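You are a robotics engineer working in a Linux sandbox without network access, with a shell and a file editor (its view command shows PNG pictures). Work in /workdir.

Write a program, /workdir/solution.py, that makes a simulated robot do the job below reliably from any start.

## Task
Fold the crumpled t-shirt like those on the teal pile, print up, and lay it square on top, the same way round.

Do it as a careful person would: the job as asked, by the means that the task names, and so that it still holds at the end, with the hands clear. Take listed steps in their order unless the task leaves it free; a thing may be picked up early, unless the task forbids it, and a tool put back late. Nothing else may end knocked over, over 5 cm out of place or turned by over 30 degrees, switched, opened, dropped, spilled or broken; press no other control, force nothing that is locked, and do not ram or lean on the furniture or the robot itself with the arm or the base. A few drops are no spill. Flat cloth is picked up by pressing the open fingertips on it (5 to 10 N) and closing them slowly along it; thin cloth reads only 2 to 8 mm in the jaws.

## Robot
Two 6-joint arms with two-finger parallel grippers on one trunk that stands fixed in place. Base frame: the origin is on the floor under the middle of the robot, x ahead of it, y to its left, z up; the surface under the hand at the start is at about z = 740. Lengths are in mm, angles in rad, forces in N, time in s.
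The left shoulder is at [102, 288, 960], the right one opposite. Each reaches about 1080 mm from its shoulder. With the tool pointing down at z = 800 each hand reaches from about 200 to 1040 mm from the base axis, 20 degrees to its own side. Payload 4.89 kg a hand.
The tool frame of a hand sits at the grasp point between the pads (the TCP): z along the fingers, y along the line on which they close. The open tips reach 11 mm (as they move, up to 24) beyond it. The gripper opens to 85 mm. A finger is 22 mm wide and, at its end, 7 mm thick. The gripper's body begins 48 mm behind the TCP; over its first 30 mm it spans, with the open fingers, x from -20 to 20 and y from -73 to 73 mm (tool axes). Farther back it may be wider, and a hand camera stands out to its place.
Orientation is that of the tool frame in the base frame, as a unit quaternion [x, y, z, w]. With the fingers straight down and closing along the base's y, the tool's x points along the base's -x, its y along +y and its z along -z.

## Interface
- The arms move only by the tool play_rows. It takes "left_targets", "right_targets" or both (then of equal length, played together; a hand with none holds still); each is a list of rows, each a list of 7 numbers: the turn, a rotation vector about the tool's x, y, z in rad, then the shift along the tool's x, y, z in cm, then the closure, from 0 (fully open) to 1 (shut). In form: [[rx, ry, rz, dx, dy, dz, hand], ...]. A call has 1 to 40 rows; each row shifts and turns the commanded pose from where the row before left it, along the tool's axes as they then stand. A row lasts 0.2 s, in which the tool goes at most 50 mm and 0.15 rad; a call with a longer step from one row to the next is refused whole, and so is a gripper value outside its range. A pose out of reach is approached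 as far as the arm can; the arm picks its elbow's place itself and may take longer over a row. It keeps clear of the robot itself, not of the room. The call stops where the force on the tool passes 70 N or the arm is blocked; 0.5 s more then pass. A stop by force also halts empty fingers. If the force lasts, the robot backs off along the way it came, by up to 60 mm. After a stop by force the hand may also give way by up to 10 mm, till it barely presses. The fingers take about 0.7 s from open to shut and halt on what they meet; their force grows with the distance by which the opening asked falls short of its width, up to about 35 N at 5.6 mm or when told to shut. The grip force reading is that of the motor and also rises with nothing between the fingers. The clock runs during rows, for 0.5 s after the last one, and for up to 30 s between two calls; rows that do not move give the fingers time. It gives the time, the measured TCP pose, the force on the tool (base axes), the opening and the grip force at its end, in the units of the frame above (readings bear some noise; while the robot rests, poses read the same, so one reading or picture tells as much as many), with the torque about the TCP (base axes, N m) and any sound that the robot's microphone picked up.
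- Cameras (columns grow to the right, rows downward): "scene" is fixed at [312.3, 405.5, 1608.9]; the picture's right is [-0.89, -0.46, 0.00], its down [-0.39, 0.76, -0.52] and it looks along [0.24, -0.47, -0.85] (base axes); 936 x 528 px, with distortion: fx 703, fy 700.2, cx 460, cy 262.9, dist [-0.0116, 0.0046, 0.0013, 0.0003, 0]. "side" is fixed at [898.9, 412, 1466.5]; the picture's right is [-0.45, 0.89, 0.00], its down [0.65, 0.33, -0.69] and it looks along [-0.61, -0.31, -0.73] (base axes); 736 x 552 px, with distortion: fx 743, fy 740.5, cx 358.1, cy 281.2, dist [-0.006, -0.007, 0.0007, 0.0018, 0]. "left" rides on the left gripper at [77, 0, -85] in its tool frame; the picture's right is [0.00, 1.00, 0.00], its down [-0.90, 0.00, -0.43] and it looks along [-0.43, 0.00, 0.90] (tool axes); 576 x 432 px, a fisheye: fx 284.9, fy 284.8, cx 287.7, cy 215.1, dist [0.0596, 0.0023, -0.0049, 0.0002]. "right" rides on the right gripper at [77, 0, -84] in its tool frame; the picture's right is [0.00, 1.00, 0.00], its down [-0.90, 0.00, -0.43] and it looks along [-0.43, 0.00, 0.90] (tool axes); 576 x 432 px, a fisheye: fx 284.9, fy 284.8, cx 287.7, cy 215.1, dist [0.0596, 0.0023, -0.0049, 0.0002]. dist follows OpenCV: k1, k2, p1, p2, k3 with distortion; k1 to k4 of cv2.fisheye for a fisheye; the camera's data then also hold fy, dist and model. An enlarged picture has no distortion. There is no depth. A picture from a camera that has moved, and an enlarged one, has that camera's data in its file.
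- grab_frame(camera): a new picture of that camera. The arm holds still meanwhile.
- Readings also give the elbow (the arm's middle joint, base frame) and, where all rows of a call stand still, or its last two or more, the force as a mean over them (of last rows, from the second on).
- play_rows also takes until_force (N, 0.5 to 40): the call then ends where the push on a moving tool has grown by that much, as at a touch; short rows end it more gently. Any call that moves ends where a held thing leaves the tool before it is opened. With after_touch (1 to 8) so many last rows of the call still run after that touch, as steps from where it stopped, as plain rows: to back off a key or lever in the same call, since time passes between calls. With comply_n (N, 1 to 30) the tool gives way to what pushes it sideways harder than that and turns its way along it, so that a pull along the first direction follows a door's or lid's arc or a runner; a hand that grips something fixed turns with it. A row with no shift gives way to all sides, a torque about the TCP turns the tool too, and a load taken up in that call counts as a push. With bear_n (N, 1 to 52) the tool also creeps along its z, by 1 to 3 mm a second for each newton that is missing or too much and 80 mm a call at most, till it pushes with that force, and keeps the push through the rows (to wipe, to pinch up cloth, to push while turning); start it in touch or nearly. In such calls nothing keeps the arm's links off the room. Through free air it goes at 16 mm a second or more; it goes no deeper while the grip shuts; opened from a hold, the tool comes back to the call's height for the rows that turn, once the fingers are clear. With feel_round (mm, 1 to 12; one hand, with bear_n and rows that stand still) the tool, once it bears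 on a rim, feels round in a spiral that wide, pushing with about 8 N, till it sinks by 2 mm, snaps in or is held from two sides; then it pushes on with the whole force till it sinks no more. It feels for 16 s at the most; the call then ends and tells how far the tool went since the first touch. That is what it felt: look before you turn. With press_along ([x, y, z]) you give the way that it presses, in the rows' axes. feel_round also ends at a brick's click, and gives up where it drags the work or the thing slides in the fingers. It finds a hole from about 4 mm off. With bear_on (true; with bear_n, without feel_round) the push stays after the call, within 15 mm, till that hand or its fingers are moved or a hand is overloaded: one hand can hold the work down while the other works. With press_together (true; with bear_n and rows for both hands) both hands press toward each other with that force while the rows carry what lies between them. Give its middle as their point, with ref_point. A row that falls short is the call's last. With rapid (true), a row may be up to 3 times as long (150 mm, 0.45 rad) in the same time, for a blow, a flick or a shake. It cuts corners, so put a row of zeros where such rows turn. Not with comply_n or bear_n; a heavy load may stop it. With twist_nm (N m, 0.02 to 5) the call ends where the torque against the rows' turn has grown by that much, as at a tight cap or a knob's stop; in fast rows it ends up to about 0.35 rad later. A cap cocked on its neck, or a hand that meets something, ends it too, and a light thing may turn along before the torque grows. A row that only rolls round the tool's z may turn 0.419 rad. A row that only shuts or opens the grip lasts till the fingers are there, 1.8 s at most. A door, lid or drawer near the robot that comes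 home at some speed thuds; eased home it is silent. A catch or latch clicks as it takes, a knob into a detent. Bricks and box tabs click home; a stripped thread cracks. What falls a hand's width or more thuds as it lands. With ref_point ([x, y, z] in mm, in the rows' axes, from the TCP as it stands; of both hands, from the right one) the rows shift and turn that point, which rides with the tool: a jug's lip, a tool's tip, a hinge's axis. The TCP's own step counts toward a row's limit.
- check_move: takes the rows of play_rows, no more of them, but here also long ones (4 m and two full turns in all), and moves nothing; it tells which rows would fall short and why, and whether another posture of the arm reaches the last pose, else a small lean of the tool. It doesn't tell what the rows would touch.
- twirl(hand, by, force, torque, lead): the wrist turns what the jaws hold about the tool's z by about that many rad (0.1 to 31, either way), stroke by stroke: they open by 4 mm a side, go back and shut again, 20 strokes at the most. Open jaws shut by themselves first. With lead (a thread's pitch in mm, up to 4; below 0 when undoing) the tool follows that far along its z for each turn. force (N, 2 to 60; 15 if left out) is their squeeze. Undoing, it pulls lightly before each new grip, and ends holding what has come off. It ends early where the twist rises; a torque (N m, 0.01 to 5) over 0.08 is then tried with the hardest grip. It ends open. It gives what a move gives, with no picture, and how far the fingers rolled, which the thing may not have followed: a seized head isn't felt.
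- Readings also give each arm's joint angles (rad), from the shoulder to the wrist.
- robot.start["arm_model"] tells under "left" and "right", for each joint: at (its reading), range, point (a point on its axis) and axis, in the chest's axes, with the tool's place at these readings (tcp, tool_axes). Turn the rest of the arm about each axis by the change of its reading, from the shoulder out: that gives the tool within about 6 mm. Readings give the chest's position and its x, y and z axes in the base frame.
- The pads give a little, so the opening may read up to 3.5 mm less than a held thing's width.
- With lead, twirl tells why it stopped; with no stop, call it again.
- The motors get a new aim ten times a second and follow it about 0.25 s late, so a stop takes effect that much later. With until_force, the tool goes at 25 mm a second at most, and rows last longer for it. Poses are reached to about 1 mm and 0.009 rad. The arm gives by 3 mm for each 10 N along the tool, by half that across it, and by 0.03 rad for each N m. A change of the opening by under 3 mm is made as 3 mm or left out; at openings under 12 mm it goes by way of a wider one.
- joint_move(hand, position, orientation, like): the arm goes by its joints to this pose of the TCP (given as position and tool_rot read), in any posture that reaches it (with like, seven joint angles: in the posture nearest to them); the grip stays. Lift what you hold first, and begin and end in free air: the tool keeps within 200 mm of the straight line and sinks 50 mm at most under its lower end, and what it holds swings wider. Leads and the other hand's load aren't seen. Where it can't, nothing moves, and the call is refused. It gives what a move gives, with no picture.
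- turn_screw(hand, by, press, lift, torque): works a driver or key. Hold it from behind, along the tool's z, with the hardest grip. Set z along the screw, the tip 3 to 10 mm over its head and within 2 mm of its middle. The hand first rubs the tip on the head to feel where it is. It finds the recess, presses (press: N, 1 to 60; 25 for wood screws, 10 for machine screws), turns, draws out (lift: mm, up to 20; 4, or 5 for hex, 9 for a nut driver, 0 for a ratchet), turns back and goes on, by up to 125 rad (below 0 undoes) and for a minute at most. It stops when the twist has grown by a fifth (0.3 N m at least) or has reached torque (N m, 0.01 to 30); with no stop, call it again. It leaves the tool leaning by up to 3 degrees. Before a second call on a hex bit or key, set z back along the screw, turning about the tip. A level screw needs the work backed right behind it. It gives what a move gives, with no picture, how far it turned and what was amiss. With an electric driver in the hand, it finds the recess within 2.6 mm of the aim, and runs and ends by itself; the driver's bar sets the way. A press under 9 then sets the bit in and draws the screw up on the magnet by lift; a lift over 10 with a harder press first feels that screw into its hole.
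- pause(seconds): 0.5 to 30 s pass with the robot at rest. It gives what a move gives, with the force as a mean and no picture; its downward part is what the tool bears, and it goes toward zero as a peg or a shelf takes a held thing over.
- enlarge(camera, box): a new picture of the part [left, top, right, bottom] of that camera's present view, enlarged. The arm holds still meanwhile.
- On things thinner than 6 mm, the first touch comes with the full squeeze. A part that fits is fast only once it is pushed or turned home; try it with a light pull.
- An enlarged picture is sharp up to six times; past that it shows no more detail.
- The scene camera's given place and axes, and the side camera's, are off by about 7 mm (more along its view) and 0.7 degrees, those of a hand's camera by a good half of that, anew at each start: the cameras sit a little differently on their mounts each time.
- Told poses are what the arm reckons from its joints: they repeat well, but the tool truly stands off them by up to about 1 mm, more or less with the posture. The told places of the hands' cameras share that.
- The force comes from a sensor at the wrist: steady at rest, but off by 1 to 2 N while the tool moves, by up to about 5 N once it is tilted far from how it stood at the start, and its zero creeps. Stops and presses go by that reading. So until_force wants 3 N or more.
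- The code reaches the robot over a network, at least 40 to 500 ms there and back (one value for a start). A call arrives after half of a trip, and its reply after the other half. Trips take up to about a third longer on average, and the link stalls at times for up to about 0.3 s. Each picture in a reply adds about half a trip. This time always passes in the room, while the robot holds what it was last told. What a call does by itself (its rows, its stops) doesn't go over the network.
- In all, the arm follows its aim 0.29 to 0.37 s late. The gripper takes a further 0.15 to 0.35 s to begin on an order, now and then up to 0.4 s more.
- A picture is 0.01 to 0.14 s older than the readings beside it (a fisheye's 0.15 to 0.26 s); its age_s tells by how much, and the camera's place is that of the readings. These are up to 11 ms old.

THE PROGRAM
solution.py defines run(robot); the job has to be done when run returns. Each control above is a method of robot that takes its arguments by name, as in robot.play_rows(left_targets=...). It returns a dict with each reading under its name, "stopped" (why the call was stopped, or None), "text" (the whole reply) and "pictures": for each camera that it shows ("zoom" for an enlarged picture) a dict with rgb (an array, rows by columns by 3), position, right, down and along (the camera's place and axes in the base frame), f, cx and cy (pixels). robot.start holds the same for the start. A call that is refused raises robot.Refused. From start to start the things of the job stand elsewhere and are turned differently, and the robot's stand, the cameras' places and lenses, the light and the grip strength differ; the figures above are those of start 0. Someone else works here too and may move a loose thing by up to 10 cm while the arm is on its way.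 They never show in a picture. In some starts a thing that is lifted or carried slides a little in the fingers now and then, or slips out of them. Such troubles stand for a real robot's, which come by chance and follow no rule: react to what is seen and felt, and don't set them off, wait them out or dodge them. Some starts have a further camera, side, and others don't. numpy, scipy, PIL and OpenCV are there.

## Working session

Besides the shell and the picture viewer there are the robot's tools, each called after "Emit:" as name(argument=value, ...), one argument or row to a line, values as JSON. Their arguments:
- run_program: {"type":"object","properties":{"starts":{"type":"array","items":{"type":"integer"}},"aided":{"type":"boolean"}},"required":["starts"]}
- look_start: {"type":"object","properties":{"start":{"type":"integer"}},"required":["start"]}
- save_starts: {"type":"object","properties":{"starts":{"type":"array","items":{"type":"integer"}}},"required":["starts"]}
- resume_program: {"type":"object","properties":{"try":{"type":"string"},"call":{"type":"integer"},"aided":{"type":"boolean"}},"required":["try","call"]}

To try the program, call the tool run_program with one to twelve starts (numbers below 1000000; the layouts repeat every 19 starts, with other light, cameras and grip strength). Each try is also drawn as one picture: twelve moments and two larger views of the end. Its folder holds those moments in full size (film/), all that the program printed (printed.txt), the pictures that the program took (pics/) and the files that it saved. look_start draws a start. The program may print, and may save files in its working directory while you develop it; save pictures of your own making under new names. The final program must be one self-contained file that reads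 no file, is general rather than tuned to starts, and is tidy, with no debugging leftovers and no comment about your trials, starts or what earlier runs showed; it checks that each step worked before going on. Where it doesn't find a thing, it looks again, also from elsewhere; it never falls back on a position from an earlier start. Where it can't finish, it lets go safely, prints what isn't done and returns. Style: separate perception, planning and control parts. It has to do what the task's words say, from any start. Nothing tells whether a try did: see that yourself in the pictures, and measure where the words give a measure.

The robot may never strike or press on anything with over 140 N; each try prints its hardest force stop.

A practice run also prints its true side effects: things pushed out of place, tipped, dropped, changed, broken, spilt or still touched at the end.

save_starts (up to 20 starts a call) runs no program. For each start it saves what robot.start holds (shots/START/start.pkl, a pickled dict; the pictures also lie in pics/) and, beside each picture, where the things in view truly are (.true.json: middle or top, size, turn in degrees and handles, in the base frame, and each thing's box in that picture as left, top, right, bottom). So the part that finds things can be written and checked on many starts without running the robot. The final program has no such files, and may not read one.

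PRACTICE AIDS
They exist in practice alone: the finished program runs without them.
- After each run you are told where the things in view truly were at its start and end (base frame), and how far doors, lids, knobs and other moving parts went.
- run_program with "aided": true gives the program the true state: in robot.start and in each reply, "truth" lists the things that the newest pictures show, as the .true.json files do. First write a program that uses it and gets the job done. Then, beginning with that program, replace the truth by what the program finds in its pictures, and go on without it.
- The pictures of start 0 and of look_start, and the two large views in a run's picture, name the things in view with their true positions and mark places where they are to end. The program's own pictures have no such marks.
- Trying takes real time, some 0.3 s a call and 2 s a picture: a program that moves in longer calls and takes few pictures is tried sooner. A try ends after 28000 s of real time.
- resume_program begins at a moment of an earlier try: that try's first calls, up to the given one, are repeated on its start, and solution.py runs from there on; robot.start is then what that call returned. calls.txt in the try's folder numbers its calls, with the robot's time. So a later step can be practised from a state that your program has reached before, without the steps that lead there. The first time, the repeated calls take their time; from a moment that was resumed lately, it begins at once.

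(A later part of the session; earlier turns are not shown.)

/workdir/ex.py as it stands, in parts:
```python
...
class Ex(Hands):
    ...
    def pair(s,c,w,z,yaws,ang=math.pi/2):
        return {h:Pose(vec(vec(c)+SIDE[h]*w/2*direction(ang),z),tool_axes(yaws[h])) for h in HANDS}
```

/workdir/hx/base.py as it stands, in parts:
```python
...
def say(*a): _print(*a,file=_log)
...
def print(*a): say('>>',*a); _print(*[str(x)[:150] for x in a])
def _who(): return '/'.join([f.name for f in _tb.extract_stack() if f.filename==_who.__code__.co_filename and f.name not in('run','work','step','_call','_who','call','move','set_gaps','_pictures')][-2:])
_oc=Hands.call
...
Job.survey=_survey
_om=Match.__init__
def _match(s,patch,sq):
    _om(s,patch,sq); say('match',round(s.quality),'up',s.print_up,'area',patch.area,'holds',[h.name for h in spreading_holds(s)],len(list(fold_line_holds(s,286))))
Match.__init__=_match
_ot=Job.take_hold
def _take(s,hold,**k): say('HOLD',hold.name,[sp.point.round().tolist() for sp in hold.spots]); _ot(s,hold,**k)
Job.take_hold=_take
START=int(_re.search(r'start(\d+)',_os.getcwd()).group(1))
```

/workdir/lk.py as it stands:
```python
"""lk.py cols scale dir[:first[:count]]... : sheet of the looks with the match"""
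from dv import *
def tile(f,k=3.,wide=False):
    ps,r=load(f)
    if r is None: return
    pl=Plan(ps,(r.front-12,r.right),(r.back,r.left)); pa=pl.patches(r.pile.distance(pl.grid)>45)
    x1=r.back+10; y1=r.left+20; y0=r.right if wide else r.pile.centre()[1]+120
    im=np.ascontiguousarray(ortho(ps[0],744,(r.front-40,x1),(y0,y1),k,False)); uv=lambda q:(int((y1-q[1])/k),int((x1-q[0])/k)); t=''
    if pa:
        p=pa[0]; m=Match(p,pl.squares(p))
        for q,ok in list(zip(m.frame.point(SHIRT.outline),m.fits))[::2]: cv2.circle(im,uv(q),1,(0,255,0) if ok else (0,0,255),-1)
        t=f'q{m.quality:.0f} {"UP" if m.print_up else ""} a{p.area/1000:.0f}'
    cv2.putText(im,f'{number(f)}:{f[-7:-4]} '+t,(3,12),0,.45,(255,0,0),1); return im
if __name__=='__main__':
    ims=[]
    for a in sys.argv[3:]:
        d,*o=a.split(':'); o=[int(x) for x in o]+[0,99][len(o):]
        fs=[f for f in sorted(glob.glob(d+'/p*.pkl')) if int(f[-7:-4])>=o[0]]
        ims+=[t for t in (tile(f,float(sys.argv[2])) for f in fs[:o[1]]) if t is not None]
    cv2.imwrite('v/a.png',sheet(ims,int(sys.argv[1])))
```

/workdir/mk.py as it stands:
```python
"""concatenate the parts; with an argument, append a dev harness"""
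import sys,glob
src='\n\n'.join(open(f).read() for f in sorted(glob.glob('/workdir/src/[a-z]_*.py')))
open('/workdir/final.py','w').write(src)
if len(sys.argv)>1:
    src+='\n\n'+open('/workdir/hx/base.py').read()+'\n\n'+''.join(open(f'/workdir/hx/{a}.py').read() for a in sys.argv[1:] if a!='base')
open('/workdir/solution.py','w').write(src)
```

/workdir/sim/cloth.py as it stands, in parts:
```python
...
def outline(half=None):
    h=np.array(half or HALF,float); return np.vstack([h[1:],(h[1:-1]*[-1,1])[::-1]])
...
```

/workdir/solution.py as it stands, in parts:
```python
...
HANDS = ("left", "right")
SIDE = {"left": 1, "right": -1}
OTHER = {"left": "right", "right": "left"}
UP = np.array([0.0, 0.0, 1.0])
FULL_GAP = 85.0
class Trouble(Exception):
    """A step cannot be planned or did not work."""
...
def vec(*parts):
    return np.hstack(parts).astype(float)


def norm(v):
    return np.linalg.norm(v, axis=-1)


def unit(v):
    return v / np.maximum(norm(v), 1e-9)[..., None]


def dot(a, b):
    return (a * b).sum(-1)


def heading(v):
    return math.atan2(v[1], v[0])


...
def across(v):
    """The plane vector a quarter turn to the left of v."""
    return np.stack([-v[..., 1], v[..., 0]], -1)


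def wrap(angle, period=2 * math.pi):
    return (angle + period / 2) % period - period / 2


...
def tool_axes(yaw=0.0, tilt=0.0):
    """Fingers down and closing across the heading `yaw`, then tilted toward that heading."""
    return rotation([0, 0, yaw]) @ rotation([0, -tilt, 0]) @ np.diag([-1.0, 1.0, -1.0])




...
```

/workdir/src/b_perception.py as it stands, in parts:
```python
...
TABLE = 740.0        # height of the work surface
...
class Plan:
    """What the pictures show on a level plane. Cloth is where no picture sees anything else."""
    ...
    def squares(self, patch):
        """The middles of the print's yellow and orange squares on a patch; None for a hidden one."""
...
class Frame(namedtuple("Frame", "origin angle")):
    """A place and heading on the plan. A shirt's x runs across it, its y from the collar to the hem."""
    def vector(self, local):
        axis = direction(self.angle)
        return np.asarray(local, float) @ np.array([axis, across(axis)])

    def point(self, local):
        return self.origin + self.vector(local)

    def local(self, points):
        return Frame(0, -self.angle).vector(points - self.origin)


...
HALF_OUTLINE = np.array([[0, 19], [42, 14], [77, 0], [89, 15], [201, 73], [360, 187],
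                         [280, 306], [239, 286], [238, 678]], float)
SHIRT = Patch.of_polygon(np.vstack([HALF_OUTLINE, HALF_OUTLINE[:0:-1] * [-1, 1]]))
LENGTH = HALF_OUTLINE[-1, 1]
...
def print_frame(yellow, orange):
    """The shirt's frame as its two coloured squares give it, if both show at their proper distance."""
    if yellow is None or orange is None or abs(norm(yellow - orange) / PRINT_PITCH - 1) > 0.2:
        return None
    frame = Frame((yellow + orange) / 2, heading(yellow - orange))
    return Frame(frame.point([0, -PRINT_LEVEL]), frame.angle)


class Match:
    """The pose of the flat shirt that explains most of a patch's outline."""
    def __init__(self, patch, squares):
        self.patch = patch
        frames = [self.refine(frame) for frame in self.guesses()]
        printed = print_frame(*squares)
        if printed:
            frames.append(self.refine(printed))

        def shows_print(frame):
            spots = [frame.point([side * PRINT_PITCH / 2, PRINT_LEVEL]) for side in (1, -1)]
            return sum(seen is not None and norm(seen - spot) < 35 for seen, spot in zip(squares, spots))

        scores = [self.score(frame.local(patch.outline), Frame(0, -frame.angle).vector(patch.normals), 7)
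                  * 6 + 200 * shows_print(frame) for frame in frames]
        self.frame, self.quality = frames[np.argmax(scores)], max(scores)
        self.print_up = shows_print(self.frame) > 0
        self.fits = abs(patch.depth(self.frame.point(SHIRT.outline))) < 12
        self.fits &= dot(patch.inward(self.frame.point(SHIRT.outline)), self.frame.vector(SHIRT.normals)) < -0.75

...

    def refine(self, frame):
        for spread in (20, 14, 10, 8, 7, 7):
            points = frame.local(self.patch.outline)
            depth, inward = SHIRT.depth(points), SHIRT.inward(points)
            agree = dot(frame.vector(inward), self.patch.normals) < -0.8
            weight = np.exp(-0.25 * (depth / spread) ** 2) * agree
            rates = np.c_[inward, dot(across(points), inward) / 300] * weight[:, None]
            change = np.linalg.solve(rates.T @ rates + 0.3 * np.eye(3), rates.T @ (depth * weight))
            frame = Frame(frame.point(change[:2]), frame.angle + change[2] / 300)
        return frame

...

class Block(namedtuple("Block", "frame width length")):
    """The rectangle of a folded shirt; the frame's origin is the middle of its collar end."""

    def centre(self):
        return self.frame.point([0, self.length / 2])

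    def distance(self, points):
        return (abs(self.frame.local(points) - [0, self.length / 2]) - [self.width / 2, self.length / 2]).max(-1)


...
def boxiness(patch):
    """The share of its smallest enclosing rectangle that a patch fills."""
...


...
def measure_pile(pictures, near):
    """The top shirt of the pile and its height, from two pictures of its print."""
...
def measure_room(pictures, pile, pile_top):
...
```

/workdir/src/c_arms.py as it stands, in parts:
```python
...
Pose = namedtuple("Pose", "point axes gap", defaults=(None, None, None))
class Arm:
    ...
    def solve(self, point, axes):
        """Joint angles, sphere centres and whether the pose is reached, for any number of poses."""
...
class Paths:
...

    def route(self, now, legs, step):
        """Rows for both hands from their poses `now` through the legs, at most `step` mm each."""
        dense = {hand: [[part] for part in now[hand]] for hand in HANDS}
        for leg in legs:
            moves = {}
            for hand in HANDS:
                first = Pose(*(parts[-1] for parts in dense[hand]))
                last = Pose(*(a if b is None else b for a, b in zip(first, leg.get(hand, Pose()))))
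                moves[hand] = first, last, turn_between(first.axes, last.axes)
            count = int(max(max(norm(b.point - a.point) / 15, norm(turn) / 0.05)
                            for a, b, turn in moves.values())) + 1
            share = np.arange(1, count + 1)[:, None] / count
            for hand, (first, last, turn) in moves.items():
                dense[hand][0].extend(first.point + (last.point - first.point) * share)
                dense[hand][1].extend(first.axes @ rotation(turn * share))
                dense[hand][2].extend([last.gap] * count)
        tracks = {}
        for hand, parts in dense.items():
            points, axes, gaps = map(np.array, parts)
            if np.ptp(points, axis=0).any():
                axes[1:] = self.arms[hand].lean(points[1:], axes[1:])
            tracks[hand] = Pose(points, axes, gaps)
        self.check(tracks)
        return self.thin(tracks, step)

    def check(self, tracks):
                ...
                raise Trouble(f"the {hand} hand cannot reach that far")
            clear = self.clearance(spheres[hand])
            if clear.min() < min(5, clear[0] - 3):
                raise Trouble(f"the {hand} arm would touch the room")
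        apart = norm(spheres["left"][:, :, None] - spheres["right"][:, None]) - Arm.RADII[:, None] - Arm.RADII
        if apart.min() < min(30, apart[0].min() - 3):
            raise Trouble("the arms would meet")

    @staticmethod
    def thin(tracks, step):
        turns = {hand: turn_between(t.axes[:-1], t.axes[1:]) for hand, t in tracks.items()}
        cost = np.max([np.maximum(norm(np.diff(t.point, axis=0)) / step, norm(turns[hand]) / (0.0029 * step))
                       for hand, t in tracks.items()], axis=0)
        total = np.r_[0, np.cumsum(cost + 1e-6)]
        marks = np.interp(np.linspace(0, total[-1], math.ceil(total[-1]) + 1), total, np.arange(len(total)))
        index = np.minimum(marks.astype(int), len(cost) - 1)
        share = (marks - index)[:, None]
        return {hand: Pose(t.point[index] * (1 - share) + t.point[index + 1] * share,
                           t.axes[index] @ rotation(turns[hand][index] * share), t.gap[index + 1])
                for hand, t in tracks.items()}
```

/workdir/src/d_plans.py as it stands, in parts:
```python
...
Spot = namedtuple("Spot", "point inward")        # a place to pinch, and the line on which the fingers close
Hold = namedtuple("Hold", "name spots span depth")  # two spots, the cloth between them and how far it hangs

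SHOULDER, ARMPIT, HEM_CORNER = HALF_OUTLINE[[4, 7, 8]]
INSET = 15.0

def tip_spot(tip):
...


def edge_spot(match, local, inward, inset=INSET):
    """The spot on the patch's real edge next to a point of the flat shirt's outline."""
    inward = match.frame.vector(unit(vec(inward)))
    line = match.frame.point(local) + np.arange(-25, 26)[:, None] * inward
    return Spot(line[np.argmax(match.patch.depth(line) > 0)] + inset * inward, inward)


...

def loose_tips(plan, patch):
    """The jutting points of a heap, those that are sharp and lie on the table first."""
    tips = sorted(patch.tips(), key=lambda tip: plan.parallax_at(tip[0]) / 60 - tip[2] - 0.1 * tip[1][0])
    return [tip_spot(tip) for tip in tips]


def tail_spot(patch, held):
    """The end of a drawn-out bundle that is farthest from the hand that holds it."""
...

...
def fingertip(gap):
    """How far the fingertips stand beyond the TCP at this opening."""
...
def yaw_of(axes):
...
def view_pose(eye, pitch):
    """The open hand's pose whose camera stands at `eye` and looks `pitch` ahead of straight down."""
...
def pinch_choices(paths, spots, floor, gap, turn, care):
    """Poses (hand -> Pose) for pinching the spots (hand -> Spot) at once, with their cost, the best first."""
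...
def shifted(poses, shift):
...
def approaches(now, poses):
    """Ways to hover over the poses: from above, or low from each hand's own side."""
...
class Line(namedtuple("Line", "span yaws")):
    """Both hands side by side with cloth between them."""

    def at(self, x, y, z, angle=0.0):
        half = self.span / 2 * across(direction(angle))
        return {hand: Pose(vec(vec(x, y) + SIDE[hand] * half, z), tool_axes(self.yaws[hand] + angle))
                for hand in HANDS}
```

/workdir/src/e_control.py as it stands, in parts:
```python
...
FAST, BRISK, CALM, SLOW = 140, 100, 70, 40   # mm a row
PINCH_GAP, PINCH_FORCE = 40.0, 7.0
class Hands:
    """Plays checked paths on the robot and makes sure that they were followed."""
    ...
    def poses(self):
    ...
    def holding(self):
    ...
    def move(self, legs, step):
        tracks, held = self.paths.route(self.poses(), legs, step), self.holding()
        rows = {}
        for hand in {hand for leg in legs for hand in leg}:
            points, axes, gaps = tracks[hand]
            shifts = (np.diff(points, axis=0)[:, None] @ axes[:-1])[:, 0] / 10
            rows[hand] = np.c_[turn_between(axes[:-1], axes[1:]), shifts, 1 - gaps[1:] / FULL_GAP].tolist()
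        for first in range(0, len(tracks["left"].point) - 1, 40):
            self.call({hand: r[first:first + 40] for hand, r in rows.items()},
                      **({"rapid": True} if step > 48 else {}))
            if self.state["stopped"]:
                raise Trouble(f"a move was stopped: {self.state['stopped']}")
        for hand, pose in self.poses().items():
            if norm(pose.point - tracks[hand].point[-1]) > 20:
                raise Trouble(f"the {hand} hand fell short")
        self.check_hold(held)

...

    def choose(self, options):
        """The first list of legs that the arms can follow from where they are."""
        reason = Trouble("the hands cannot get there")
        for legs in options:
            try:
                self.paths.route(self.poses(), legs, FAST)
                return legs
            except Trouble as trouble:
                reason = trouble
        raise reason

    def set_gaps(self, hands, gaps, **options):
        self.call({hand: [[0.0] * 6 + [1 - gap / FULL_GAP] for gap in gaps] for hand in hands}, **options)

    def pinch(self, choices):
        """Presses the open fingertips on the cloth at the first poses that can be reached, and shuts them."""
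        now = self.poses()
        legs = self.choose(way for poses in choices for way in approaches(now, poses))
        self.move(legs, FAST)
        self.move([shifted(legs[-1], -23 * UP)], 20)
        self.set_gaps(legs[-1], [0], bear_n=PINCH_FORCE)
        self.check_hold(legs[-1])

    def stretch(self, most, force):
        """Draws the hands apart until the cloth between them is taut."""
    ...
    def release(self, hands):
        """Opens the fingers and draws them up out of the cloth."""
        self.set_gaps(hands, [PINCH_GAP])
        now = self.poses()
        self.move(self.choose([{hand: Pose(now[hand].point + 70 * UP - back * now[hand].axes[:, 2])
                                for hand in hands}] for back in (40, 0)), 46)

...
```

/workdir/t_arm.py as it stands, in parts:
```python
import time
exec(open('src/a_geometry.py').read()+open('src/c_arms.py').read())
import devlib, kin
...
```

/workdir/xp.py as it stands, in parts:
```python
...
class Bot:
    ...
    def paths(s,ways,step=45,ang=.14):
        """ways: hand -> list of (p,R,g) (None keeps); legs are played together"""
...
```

View /workdir/v/a.png

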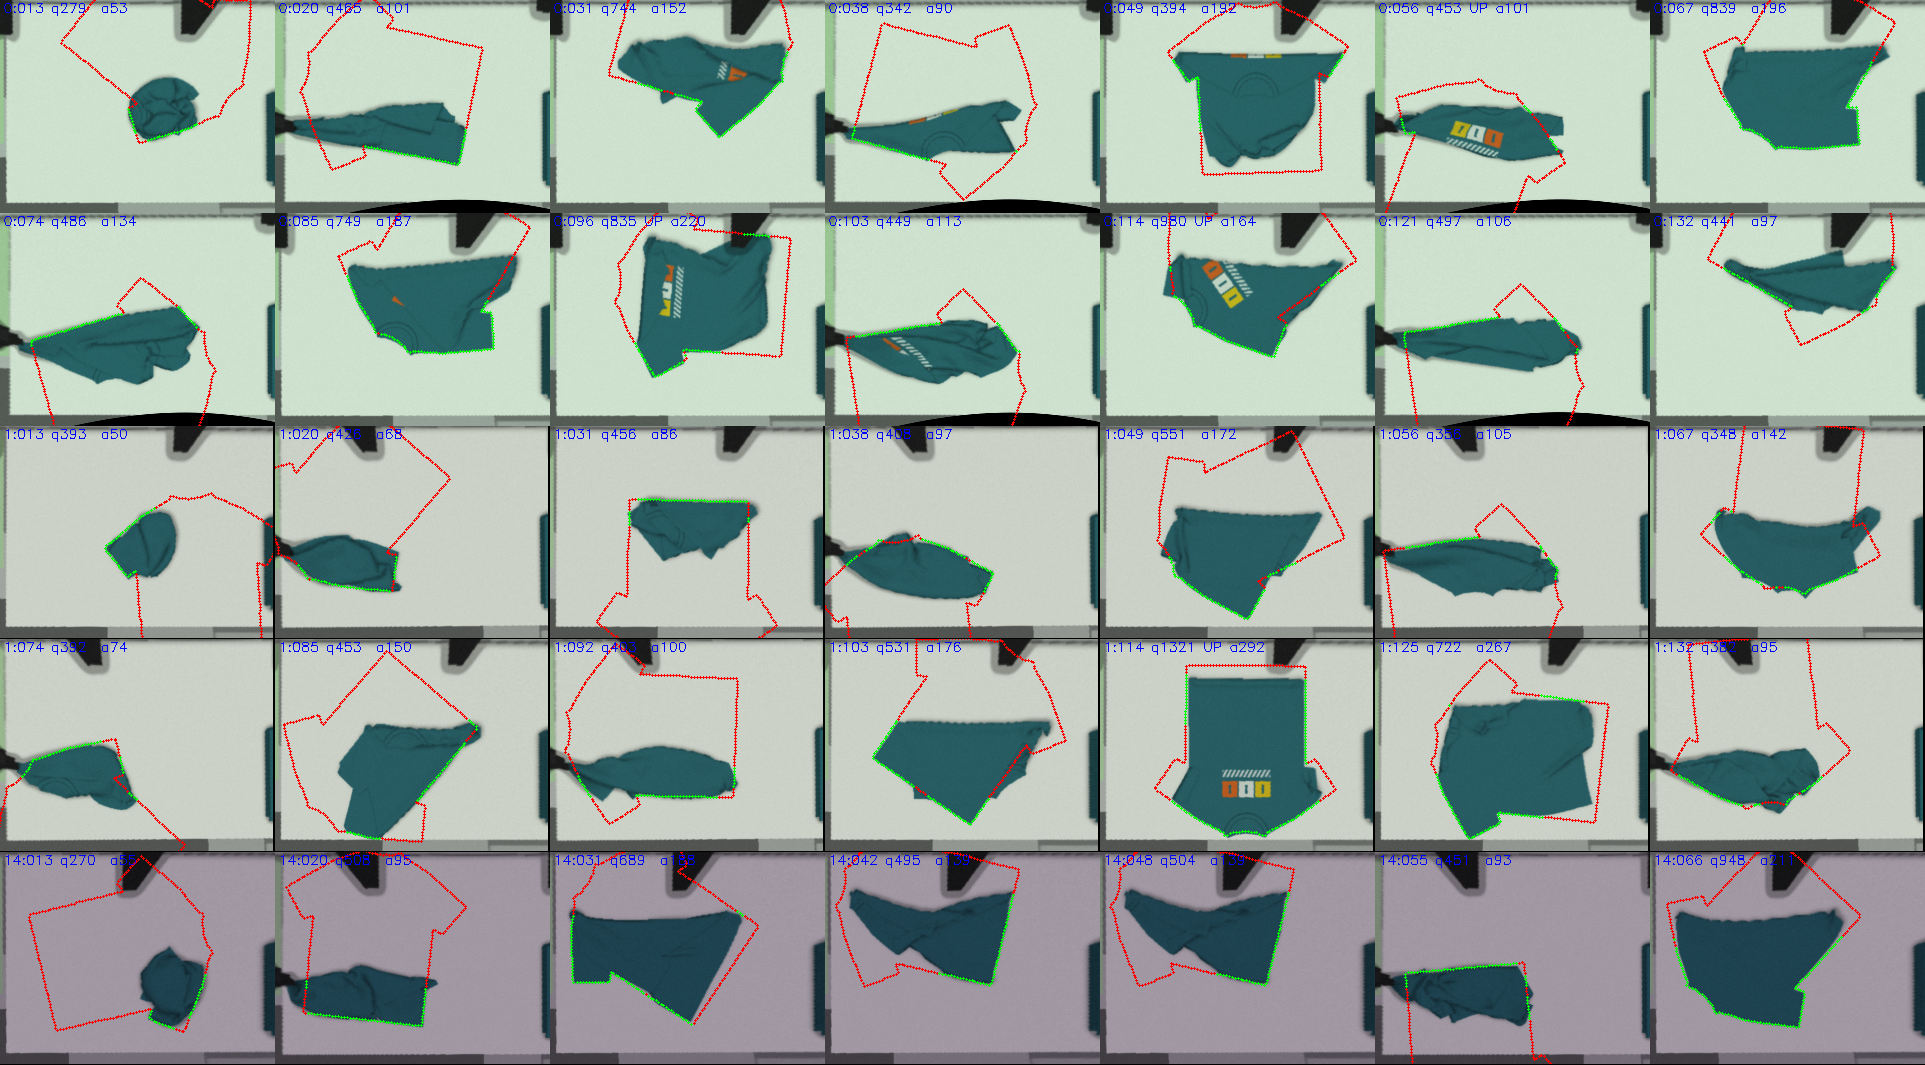

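```bash
cd /workdir; export OMP_NUM_THREADS=1
python3 - <<'E'
s=open('src/b_perception.py').read()
a=s.index("        self.fits = abs("); b=s.index("    @staticmethod\n    def score")
s=s[:a]+"\n"+s[b:]
a=s.index("    def refine(self, frame)"); b=s.index("class Block")
s=s[:a]+'''    def refine(self, frame, centre=np.zeros(2), radius=np.inf, spreads=(20, 14, 10, 8, 7, 7)):
        """The frame moved to fit the patch's outline, within a radius round a point of the shirt."""
        lever = min(radius, 300)
        for spread in spreads:
            points = frame.local(self.patch.outline)
            depth, inward = SHIRT.depth(points), SHIRT.inward(points)
            agree = (dot(frame.vector(inward), self.patch.normals) < -0.8) & (norm(points - centre) < radius)
            weight = np.exp(-0.25 * (depth / spread) ** 2) * agree
            rates = np.c_[inward, dot(across(points - centre), inward) / lever] * weight[:, None]
            change = np.linalg.solve(rates.T @ rates + 0.3 * np.eye(3), rates.T @ (depth * weight))
            moved = Frame(frame.point(centre + change[:2]), frame.angle + change[2] / lever)
            frame = Frame(moved.point(-centre), moved.angle)
        return frame

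    def fits(self, frame):
        """Which points of the flat shirt's outline the patch's outline follows."""
        points = frame.point(SHIRT.outline)
        return ((abs(self.patch.depth(points)) < 10)
                & (dot(self.patch.inward(points), frame.vector(SHIRT.normals)) < -0.75))

    def part(self, centre, radius):
        """The frame of the part of the shirt round a point of its outline, if that part lies flat."""
        frame = self.refine(self.frame, centre, radius, (45, 35, 25, 18, 12, 9, 7))
        near = norm(SHIRT.outline - centre) < radius
        if self.fits(frame)[near].mean() > 0.7 and abs(wrap(frame.angle - self.frame.angle)) < 0.4:
            return frame
        return None


'''+s[b:]
open('src/b_perception.py','w').write(s)

s=open('src/d_plans.py').read()
a=s.index("def edge_spot"); b=s.index("def loose_tips")
s=s[:a]+'''def edge_spot(patch, frame, local, inward):
    """The spot on the patch's real edge next to a point of the flat shirt's outline."""
    inward = frame.vector(unit(vec(inward)))
    line = frame.point(local) + np.arange(-25, 26)[:, None] * inward
    return Spot(line[np.argmax(patch.depth(line) > 0)] + INSET * inward, inward)


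class Side:
    """What shows of one side of a matched shirt: the frames of its shoulder and hem, and its hem corner."""

    def __init__(self, match, sign):
        self.match, self.sign = match, sign
        self.shoulder = match.part(vec(170 * sign, 60), 180)
        self.hem = match.part(HEM_CORNER * [sign, 1], 150)
        corner = (self.hem or match.frame).point(HEM_CORNER * [sign, 1])
        tips = [tip for tip in match.patch.tips() if norm(tip[0] - corner) < (40 if self.hem else 130)]
        self.corner = tip_spot(tips[0]) if tips else None

    def seam_hold(self):
        """Shoulder and hem corner: the shirt hangs open from them."""
        if not (self.shoulder and self.corner):
            return None
        shoulder = edge_spot(self.match.patch, self.shoulder, SHOULDER * [self.sign, 1], [-0.5 * self.sign, 0.87])
        return Hold([shoulder, self.corner], norm(HEM_CORNER - SHOULDER), SHOULDER[0] + REACH)

    def fold_hold(self, width):
        """Both ends of the side fold of a shirt that lies print up."""
        if not (self.shoulder and self.hem and self.match.print_up):
            return None
        x, top = self.sign * width / 2, np.interp(width / 2, *HALF_OUTLINE[:6].T)
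        return Hold([edge_spot(self.match.patch, self.shoulder, [x, top], [0, 1]),
                     edge_spot(self.match.patch, self.hem, [x, LENGTH], [0, -1])], LENGTH - top, width / 2 + REACH)


'''+s[b:]
s=s.replace('''Hold = namedtuple("Hold", "name spots span depth")  # two spots, the cloth between them and how far it hangs

SHOULDER, ARMPIT, HEM_CORNER = HALF_OUTLINE[[4, 7, 8]]
''','''Hold = namedtuple("Hold", "spots span depth")  # two spots, the cloth between them and how far it hangs

SHOULDER, HEM_CORNER = HALF_OUTLINE[[4, 8]]
REACH = HALF_OUTLINE[:, 0].max()
''')
s+='''

def line_of(poses):
    """Two holding hands as they will stand side by side."""
    apart = poses["left"].point - poses["right"].point
    turn = wrap(math.pi / 2 - heading(apart))
    return Line(norm(apart), {hand: np.clip(wrap(yaw_of(poses[hand].axes) + turn), -2.2, 2.2) for hand in HANDS})


def lifts(poses, x, y, z):
    """Ways for two hands to lift what they hold and to stand side by side at a place or a little ahead of it."""
    line = line_of(poses)
    middle = (poses["left"].point + poses["right"].point)[:2] / 2
    for ahead, rise, turned in itertools.product((0, 80), (300, 130), (line, line.straight())):
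        yield [shifted(poses, 60 * UP), turned.eased(20).at(np.clip(middle[0], 450, 680), middle[1], TABLE + rise),
               turned.at(x + ahead, y, z)]
'''
s=s.replace('''    def at(self, x, y, z, angle=0.0):''','''    def straight(self):
        return self._replace(yaws=dict.fromkeys(HANDS, 0.0))

    def eased(self, slack):
        return self._replace(span=self.span - slack)

    def at(self, x, y, z, angle=0.0):''')
open('src/d_plans.py','w').write(s)

s=open('src/c_arms.py').read()
s=s.replace('''    def route(self, now, legs, step):
        """Rows for both hands from their poses `now` through the legs, at most `step` mm each."""
''','''    def first(self, now, options):
        """The first list of legs that the arms can follow from the poses `now`; None if there is none."""
        for legs in options:
            try:
                self.tracks(now, legs)
                return legs
            except Trouble:
                continue
        return None

    def tracks(self, now, legs):
        """Close-set poses for both hands from their poses `now` through the legs."""
''').replace("        return self.thin(tracks, step)\n","        return tracks\n").replace('''    def thin(tracks, step):
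''','''    def thin(tracks, step):
        """The tracks in even rows of at most `step` mm."""
''')
open('src/c_arms.py','w').write(s)

s=open('src/e_control.py').read()
s=s.replace("tracks, held = self.paths.route(self.poses(), legs, step), self.holding()","tracks, held = self.paths.thin(self.paths.tracks(self.poses(), legs), step), self.holding()")
a=s.index("    def choose(self"); b=s.index("    def set_gaps")
s=s[:a]+'''    def go(self, options, step):
        """Follows the first list of legs that the arms can follow."""
        legs = self.paths.first(self.poses(), options)
        if not legs:
            raise Trouble("the hands cannot get there")
        self.move(legs, step)
        return legs

'''+s[b:]
s=s.replace('''        legs = self.choose(way for poses in choices for way in approaches(now, poses))
        self.move(legs, FAST)
''','''        legs = self.go((way for poses in choices for way in approaches(now, poses)), FAST)
''').replace('''        self.move(self.choose([{hand: Pose(now[hand].point + 70 * UP - back * now[hand].axes[:, 2])
                                for hand in hands}] for back in (40, 0)), 46)''','''        self.go(([{hand: Pose(now[hand].point + 70 * UP - back * now[hand].axes[:, 2]) for hand in hands}]
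                 for back in (40, 0)), 46)''')
open('src/e_control.py','w').write(s)
E
cat > src/f_job.py <<'E'
# --------------------------------------------------------------------------
# The job
# --------------------------------------------------------------------------

TIP = fingertip(0)
ROUNDS = 14


class Job:
    """Looks at the shirt, takes the step that its state calls for, and looks again."""

    def __init__(self, robot):
        self.hands = Hands(robot)
        self.paths = self.hands.paths
        self.room = None
        self.tried = Counter()

    # Looking

    def survey(self):
        for middle in (0, -250, 250):
            pictures = []
            for pitch in (0.35, 0.75):
                self.hands.go(([{hand: view_pose((400, middle + SIDE[hand] * 330, z), pitch) for hand in HANDS}]
                               for z in (1480, 1400, 1300)), FAST)
                pictures += self.hands.pictures(HANDS)
            patches = Plan(pictures, (100, -1400), (1500, 1400)).patches()
            for patch in sorted(patches, key=lambda p: -boxiness(p) * p.area)[:2]:
                try:
                    self.room = self.paths.room = measure_room(pictures, *self.look_at_pile(patch.centre))
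                    return
                except Trouble as trouble:
                    print(f"Looking again: {trouble}.")
        raise Trouble("the pile and its table were not found")

    def look_at_pile(self, near):
        pictures = []
        for y in (near[1] + 220, near[1] - 20):
            self.hands.go(([{"right": view_pose((x, y, 1270), math.atan2(near[0] - x, 500) + 0.2)}]
                           for x in np.maximum(near[0] - [60, 140, 220], 330)), FAST)
            pictures += self.hands.pictures(["right"])
        return measure_pile(pictures, near)

    def eye(self, y, z):
        """A place from which a camera sees the table from its front to its back."""
        x = np.clip(self.room.front + 130, 330, 450)
        return view_pose((x, y, z), math.atan2(self.room.front - 60 - x, z - TABLE) + 0.72)

    def look(self, y, hands=HANDS):
        """The plan and the loose shirt on it, looking first at `y` and then from elsewhere."""
        room = self.room
        for middle in (y, self.middle() - 200, self.middle() + 200):
            offset = 240 * (len(hands) - 1)
            self.hands.go(([{hand: self.eye(share * middle + SIDE[hand] * offset, z) for hand in hands}]
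                           for z in (1480, 1400, 1300) for share in (1, 0.7, 0.3)), FAST)
            plan = Plan(self.hands.pictures(hands), (room.front - 12, room.right), (room.back, room.left))
            patches = plan.patches(room.pile.distance(plan.grid) > 45)
            if patches:
                return plan, patches[0]
        raise Trouble("the shirt is not in view")

    def middle(self):
        """The y at which both hands best work on the free part of the table."""
        return np.clip(0, self.room.pile.centre()[1] + 590, self.room.left - 400)

    # Taking and laying down

    def choices(self, spots, turn=0.0, care=1.0):
        return list(pinch_choices(self.paths, spots, TABLE, PINCH_GAP, turn, care))

    def pair_choices(self, pairs, hang, care=1.0):
        """Poses for pinching one of the pairs (left, right) from which the cloth can be lifted to hang."""
        choices = []
        for left, right in pairs:
            turn = wrap(math.pi / 2 - heading(left.point - right.point))
            choices += self.choices({"left": left, "right": right}, turn, care) if abs(turn) < 2 else []
        usable = (poses for _, poses in sorted(choices, key=lambda choice: choice[0])
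                  if self.paths.first(self.hands.poses(), approaches(self.hands.poses(), poses))
                  and self.paths.first(poses, lifts(poses, *hang)))
        return list(itertools.islice(usable, 1))

    def spreading(self, depth):
        """Where cloth that hangs so far is to hang before it is spread, and the x at which it is to end."""
        end = min(max(self.room.front - 60, 360) + depth, self.room.back - 80)
        return (max(end - depth - 130, 320), self.middle(), TABLE + depth + TIP + 40), end

    def spread(self, most, depth):
        """Hangs the cloth taut between both hands and drags it flat onto the table, away from the robot."""
        hang, end = self.spreading(depth)
        self.hands.go(lifts(self.hands.poses(), *hang), BRISK)
        self.hands.stretch(most, 3)
        line = line_of(self.hands.poses()).eased(10)
        self.hands.go(([turned.at(x - 50, hang[1], TABLE + 70), turned.at(x, hang[1], TABLE + 40)]
                       for x in end - np.arange(0, 300, 25) for turned in (line, line.straight())), CALM)
        self.hands.release(HANDS)

    def draw_out(self, hand):
        """Hangs the shirt from one hand, lays it out long, takes its lowest end too and spreads it."""
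        room, other, side = self.room, OTHER[hand], SIDE[hand]
        now = self.hands.poses()
        x = np.clip(room.front + 280, 520, 680)
        first, last = (room.pile.centre()[1] + 290, room.left - 110)[::side]
        rest = {other: Pose(vec(380, SIDE[other] * 450, 1300), tool_axes(), FULL_GAP)}
        self.hands.go(([{hand: Pose(now[hand].point + 100 * UP), **rest},
                        {hand: Pose(vec(x - nearer, first + side * along, TABLE + 850), tool_axes())}]
                       for along in range(0, 500, 60) for nearer in (0, 80)), FAST)
        first = self.hands.poses()[hand].point[1]
        last = first + side * min(830, side * (last - first))
        self.hands.go(([{hand: Pose(vec(x, last - side * short, TABLE + 90), tool_axes())}]
                       for short in (0, 60, 120, 180)), BRISK)
        held = self.hands.poses()[hand].point[:2]
        tail = tail_spot(self.look(held[1] - side * 650, [other])[1], held)
        self.hands.pinch(poses for _, poses in self.choices({other: tail}))
        self.spread(860, 500)

    def open_out(self, hold):
        """Hangs the shirt from one side and spreads it; this also turns it over."""
        choices = self.pair_choices(itertools.permutations(hold.spots), self.spreading(hold.depth)[0])
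        if choices:
            self.hands.pinch(choices)
            self.spread(hold.span + 60, hold.depth)
        return bool(choices)

    def fold_sides(self, hold, body):
        """Lifts one side fold, so that its flap falls behind, and lays the rest down in a zigzag."""
        y, width = self.middle(), self.room.pile.width
        for left, right in sorted(itertools.permutations(hold.spots), key=lambda pair: -pair[0].point[1]):
            way = np.sign(dot(across(right.point - left.point), body - left.point))
            turn = max(self.room.front + 90, 380) + width * (way > 0)
            hang = turn - way * (hold.depth - width + 90), y, TABLE + hold.depth + TIP + 30
            choices = self.pair_choices([(left, right)], hang, care=4)
            if choices:
                break
        else:
            return False
        self.hands.pinch(choices)
        self.hands.go(lifts(self.hands.poses(), *hang), BRISK)
        self.hands.stretch(hold.span + 40, 4)
        line = line_of(self.hands.poses()).eased(4)
        self.hands.move([line.at(turn, y, TABLE + width + TIP)], 46)
        self.hands.move([line.at(turn - way * (width - 10), y, TABLE + TIP + 18)], 46)
        self.hands.release(HANDS)
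        return True

    # Deciding

    def step(self):
        plan, patch = self.look(self.middle())
        if self.is_strip(plan, patch):
            return True
        match = Match(patch, plan.squares(patch))
        sides = [Side(match, sign) for sign in (1, -1)] if match.quality > 500 else []
        sides.sort(key=lambda side: match.frame.vector([side.sign, 0])[0])
        if any(self.fold_sides(hold, patch.centre) for hold in (side.fold_hold(self.room.pile.width) for side in sides) if hold):
            return False
        if any(self.open_out(hold) for hold in map(Side.seam_hold, sides) if hold):
            return False
        tips = loose_tips(plan, patch)
        skip = self.tried["tip"] % 3
        self.tried["tip"] += 1
        spots = [side.corner for side in sides if side.hem and side.corner] + tips[skip:] + tips[:skip]
        self.hands.pinch(poses for spot in spots for _, poses in self.choices({"left": spot}))
        self.draw_out("left")
        return False

    def is_strip(self, plan, patch):
        size = sorted(cv2.minAreaRect(patch.points.astype("f4"))[1])
        return boxiness(patch) > 0.8 and size[0] < 380 and size[1] > 600 and print_frame(*plan.squares(patch))

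    def recover(self):
        """Gets on from a failed step: a shirt that hangs from one hand is drawn out, else it is let go."""
        self.hands.set_gaps([hand for hand in HANDS if self.hands.gaps[hand] == 0] or HANDS, [0, 0])
        now = self.hands.poses()
        high = [hand for hand in self.hands.holding() if now[hand].point[2] > TABLE + 150]
        if high:
            self.hands.set_gaps([OTHER[high[0]]], [FULL_GAP])
            self.draw_out(high[0])
        else:
            self.hands.release(HANDS)

    def work(self):
        self.survey()
        action = self.step
        for _ in range(ROUNDS):
            try:
                if action():
                    return
                action = self.step
            except Trouble as trouble:
                print(f"Trying again: {trouble}.")
                action = self.recover
        raise Trouble("the shirt is not folded on the pile")


def run(robot):
    try:
        Job(robot).work()
    except Trouble as trouble:
        print(f"Not done: {trouble}.")
E
python3 - <<'E'
s=open('/workdir/hx/base.py').read()
a=s.index("_om=Match"); b=s.index("START=")
s=s[:a]+'''_om=Match.__init__
def _match(s,patch,sq):
    _om(s,patch,sq); say('match',round(s.quality),'up',s.print_up,'area',patch.area,[''.join(k[0] for k in('shoulder','hem','corner') if getattr(Side(s,g),k)) for g in (1,-1)])
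Match.__init__=_match
def _wrap(name):
    o=getattr(Job,name)
    def f(s,*a,**k): say('DO',name); return o(s,*a,**k)
    setattr(Job,name,f)
for _k in('draw_out','open_out','fold_sides'): _wrap(_k)
'''+s[b:]
s=s.replace("'_pictures')]","'_pictures','f','go','<genexpr>')]")
open('/workdir/hx/base.py','w').write(s)
s=open('/workdir/lk.py').read()
s=s.replace("m.fits))","m.fits(m.frame)))").replace("        t=f'q","""        for g in (1,-1):
            sd=Side(m,g)
            for h,c in ((sd.seam_hold(),(255,0,255)),(sd.fold_hold(282),(0,255,255))):
                for sp in h.spots if h else []: cv2.line(im,uv(sp.point-20*sp.inward),uv(sp.point+20*sp.inward),c,2)
        t=f'q""")
open('/workdir/lk.py','w').write(s)
E
python3 mk.py base; python3 loc.py solution.py a 0 1 7 14 9 4 | cut -c1-400; for d in loc/a_start*; do echo $d $(grep -hE '^(>>|DO)' $d/log.txt | cut -c1-50); done;  python3 lk.py 7 4 loc/a_start0_0:15:7 loc/a_start1_1:15:7 loc/a_start14_14:15:7 loc/a_start7_7:15:7 loc/a_start9_9:15:7 loc/a_start4_4:15:7
```

```text
0:0 real 13 sim 50 active 31 open 0.55  [] 
1:1 real 68 sim 288 active 198 open 0.78  [] 
14:14 real 20 sim 95 active 60 open 0.53  [] 
9:9 real 13 sim 65 active 37 open 0.55  [] 
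7:7 real 95 sim 371 active 278 open 0.53  [] 
4:4 real 46 sim 161 active 106 open 0.53  [] 
loc/a_start0_0 DO draw_out DO fold_sides
loc/a_start14_14 DO draw_out DO draw_out DO open_out DO fold_sides
loc/a_start1_1 DO draw_out DO draw_out DO draw_out DO draw_out DO draw_out DO draw_out DO open_out DO open_out DO open_out DO open_out DO open_out DO open_out DO draw_out DO open_out >> Not done: the shirt is not folded on the pile.
loc/a_start4_4 DO draw_out DO draw_out DO open_out DO draw_out DO open_out DO open_out DO open_out DO fold_sides
loc/a_start7_7 DO draw_out DO draw_out DO draw_out DO draw_out DO draw_out DO draw_out DO draw_out DO draw_out DO draw_out DO draw_out DO draw_out DO draw_out DO draw_out DO draw_out >> Not done: the shirt is not folded on the pile.
loc/a_start9_9 DO draw_out DO open_out DO fold_sides
```

View /workdir/v/a.png

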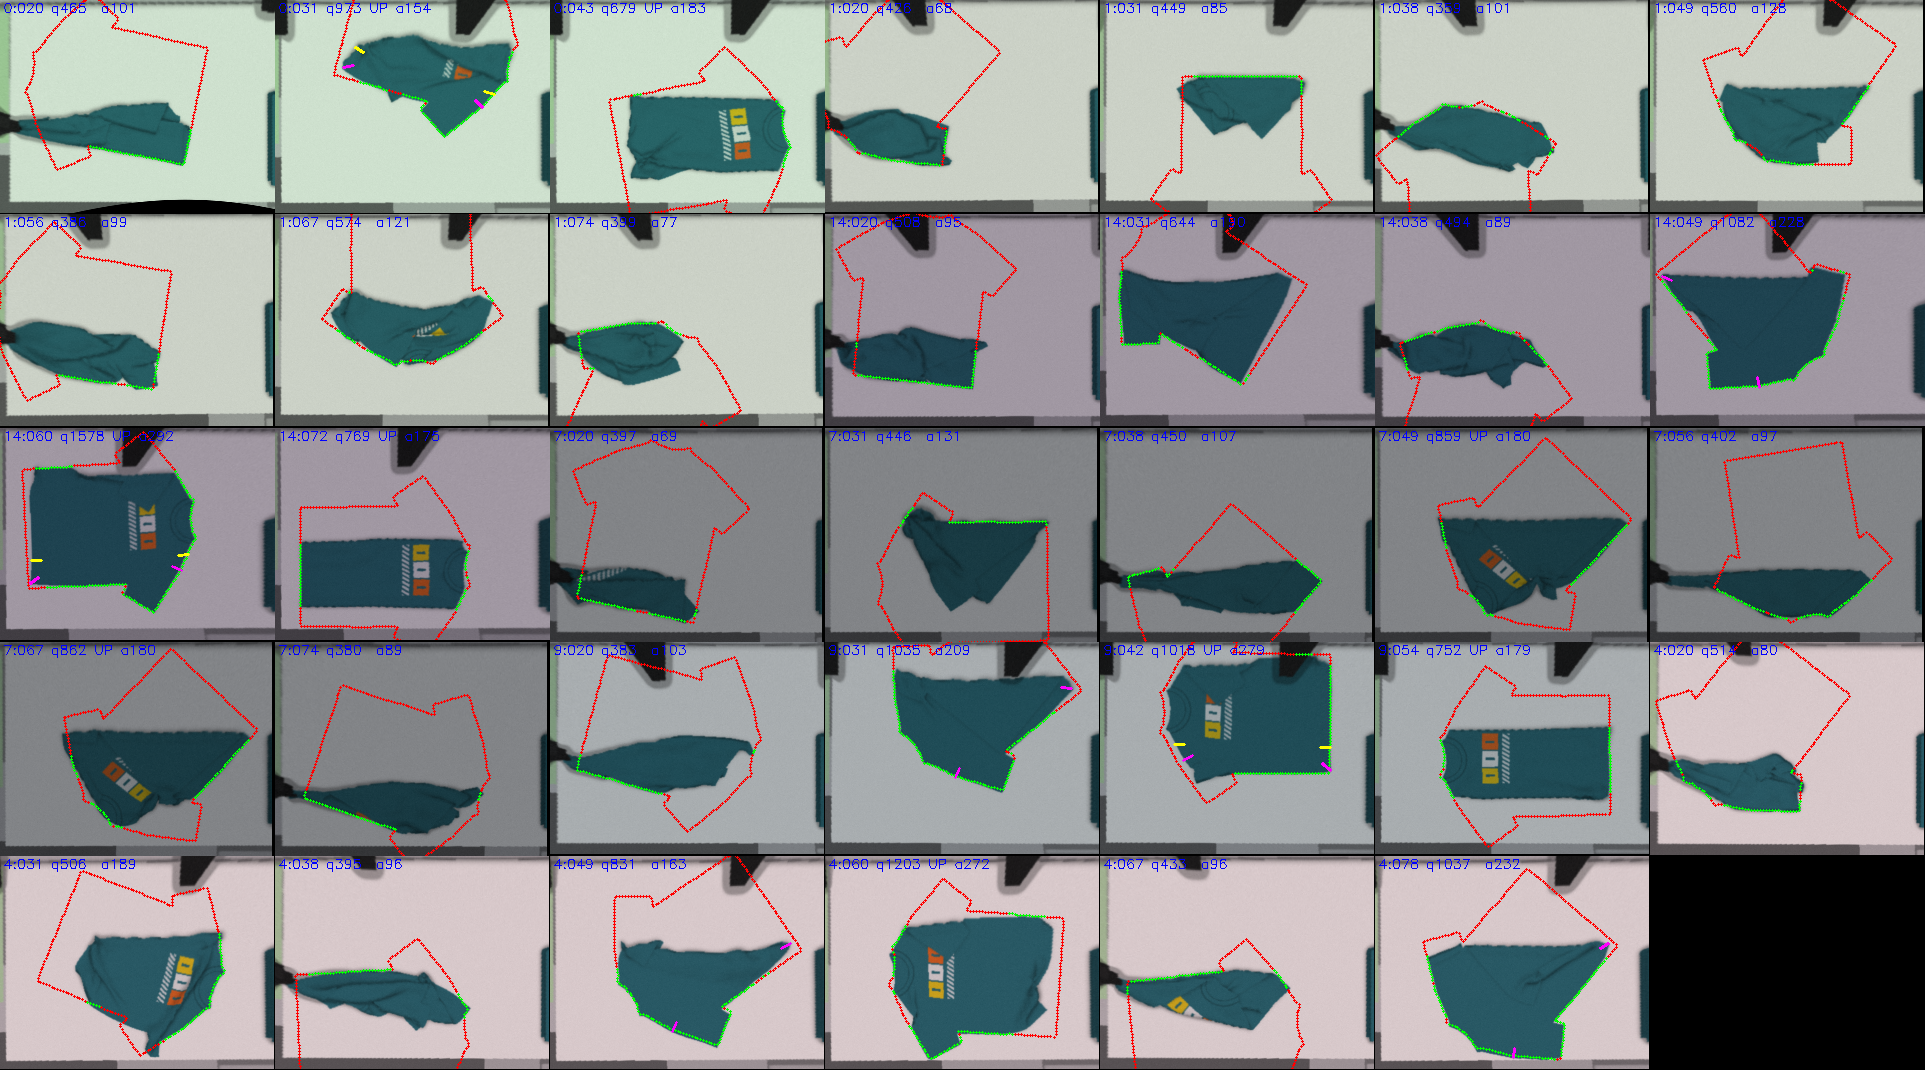

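```bash
cd /workdir && wc -l src/*.py hx/*.py mk.py loc.py mock.py && cat src/a_geometry.py src/b_perception.py
```

```text
   72 src/a_geometry.py
  330 src/b_perception.py
  167 src/c_arms.py
  153 src/d_plans.py
  105 src/e_control.py
  199 src/f_job.py
   35 hx/base.py
   18 hx/pile.py
    4 hx/survey.py
    7 mk.py
   24 loc.py
 1114 totalwc: mock.py: No such file or directory
```

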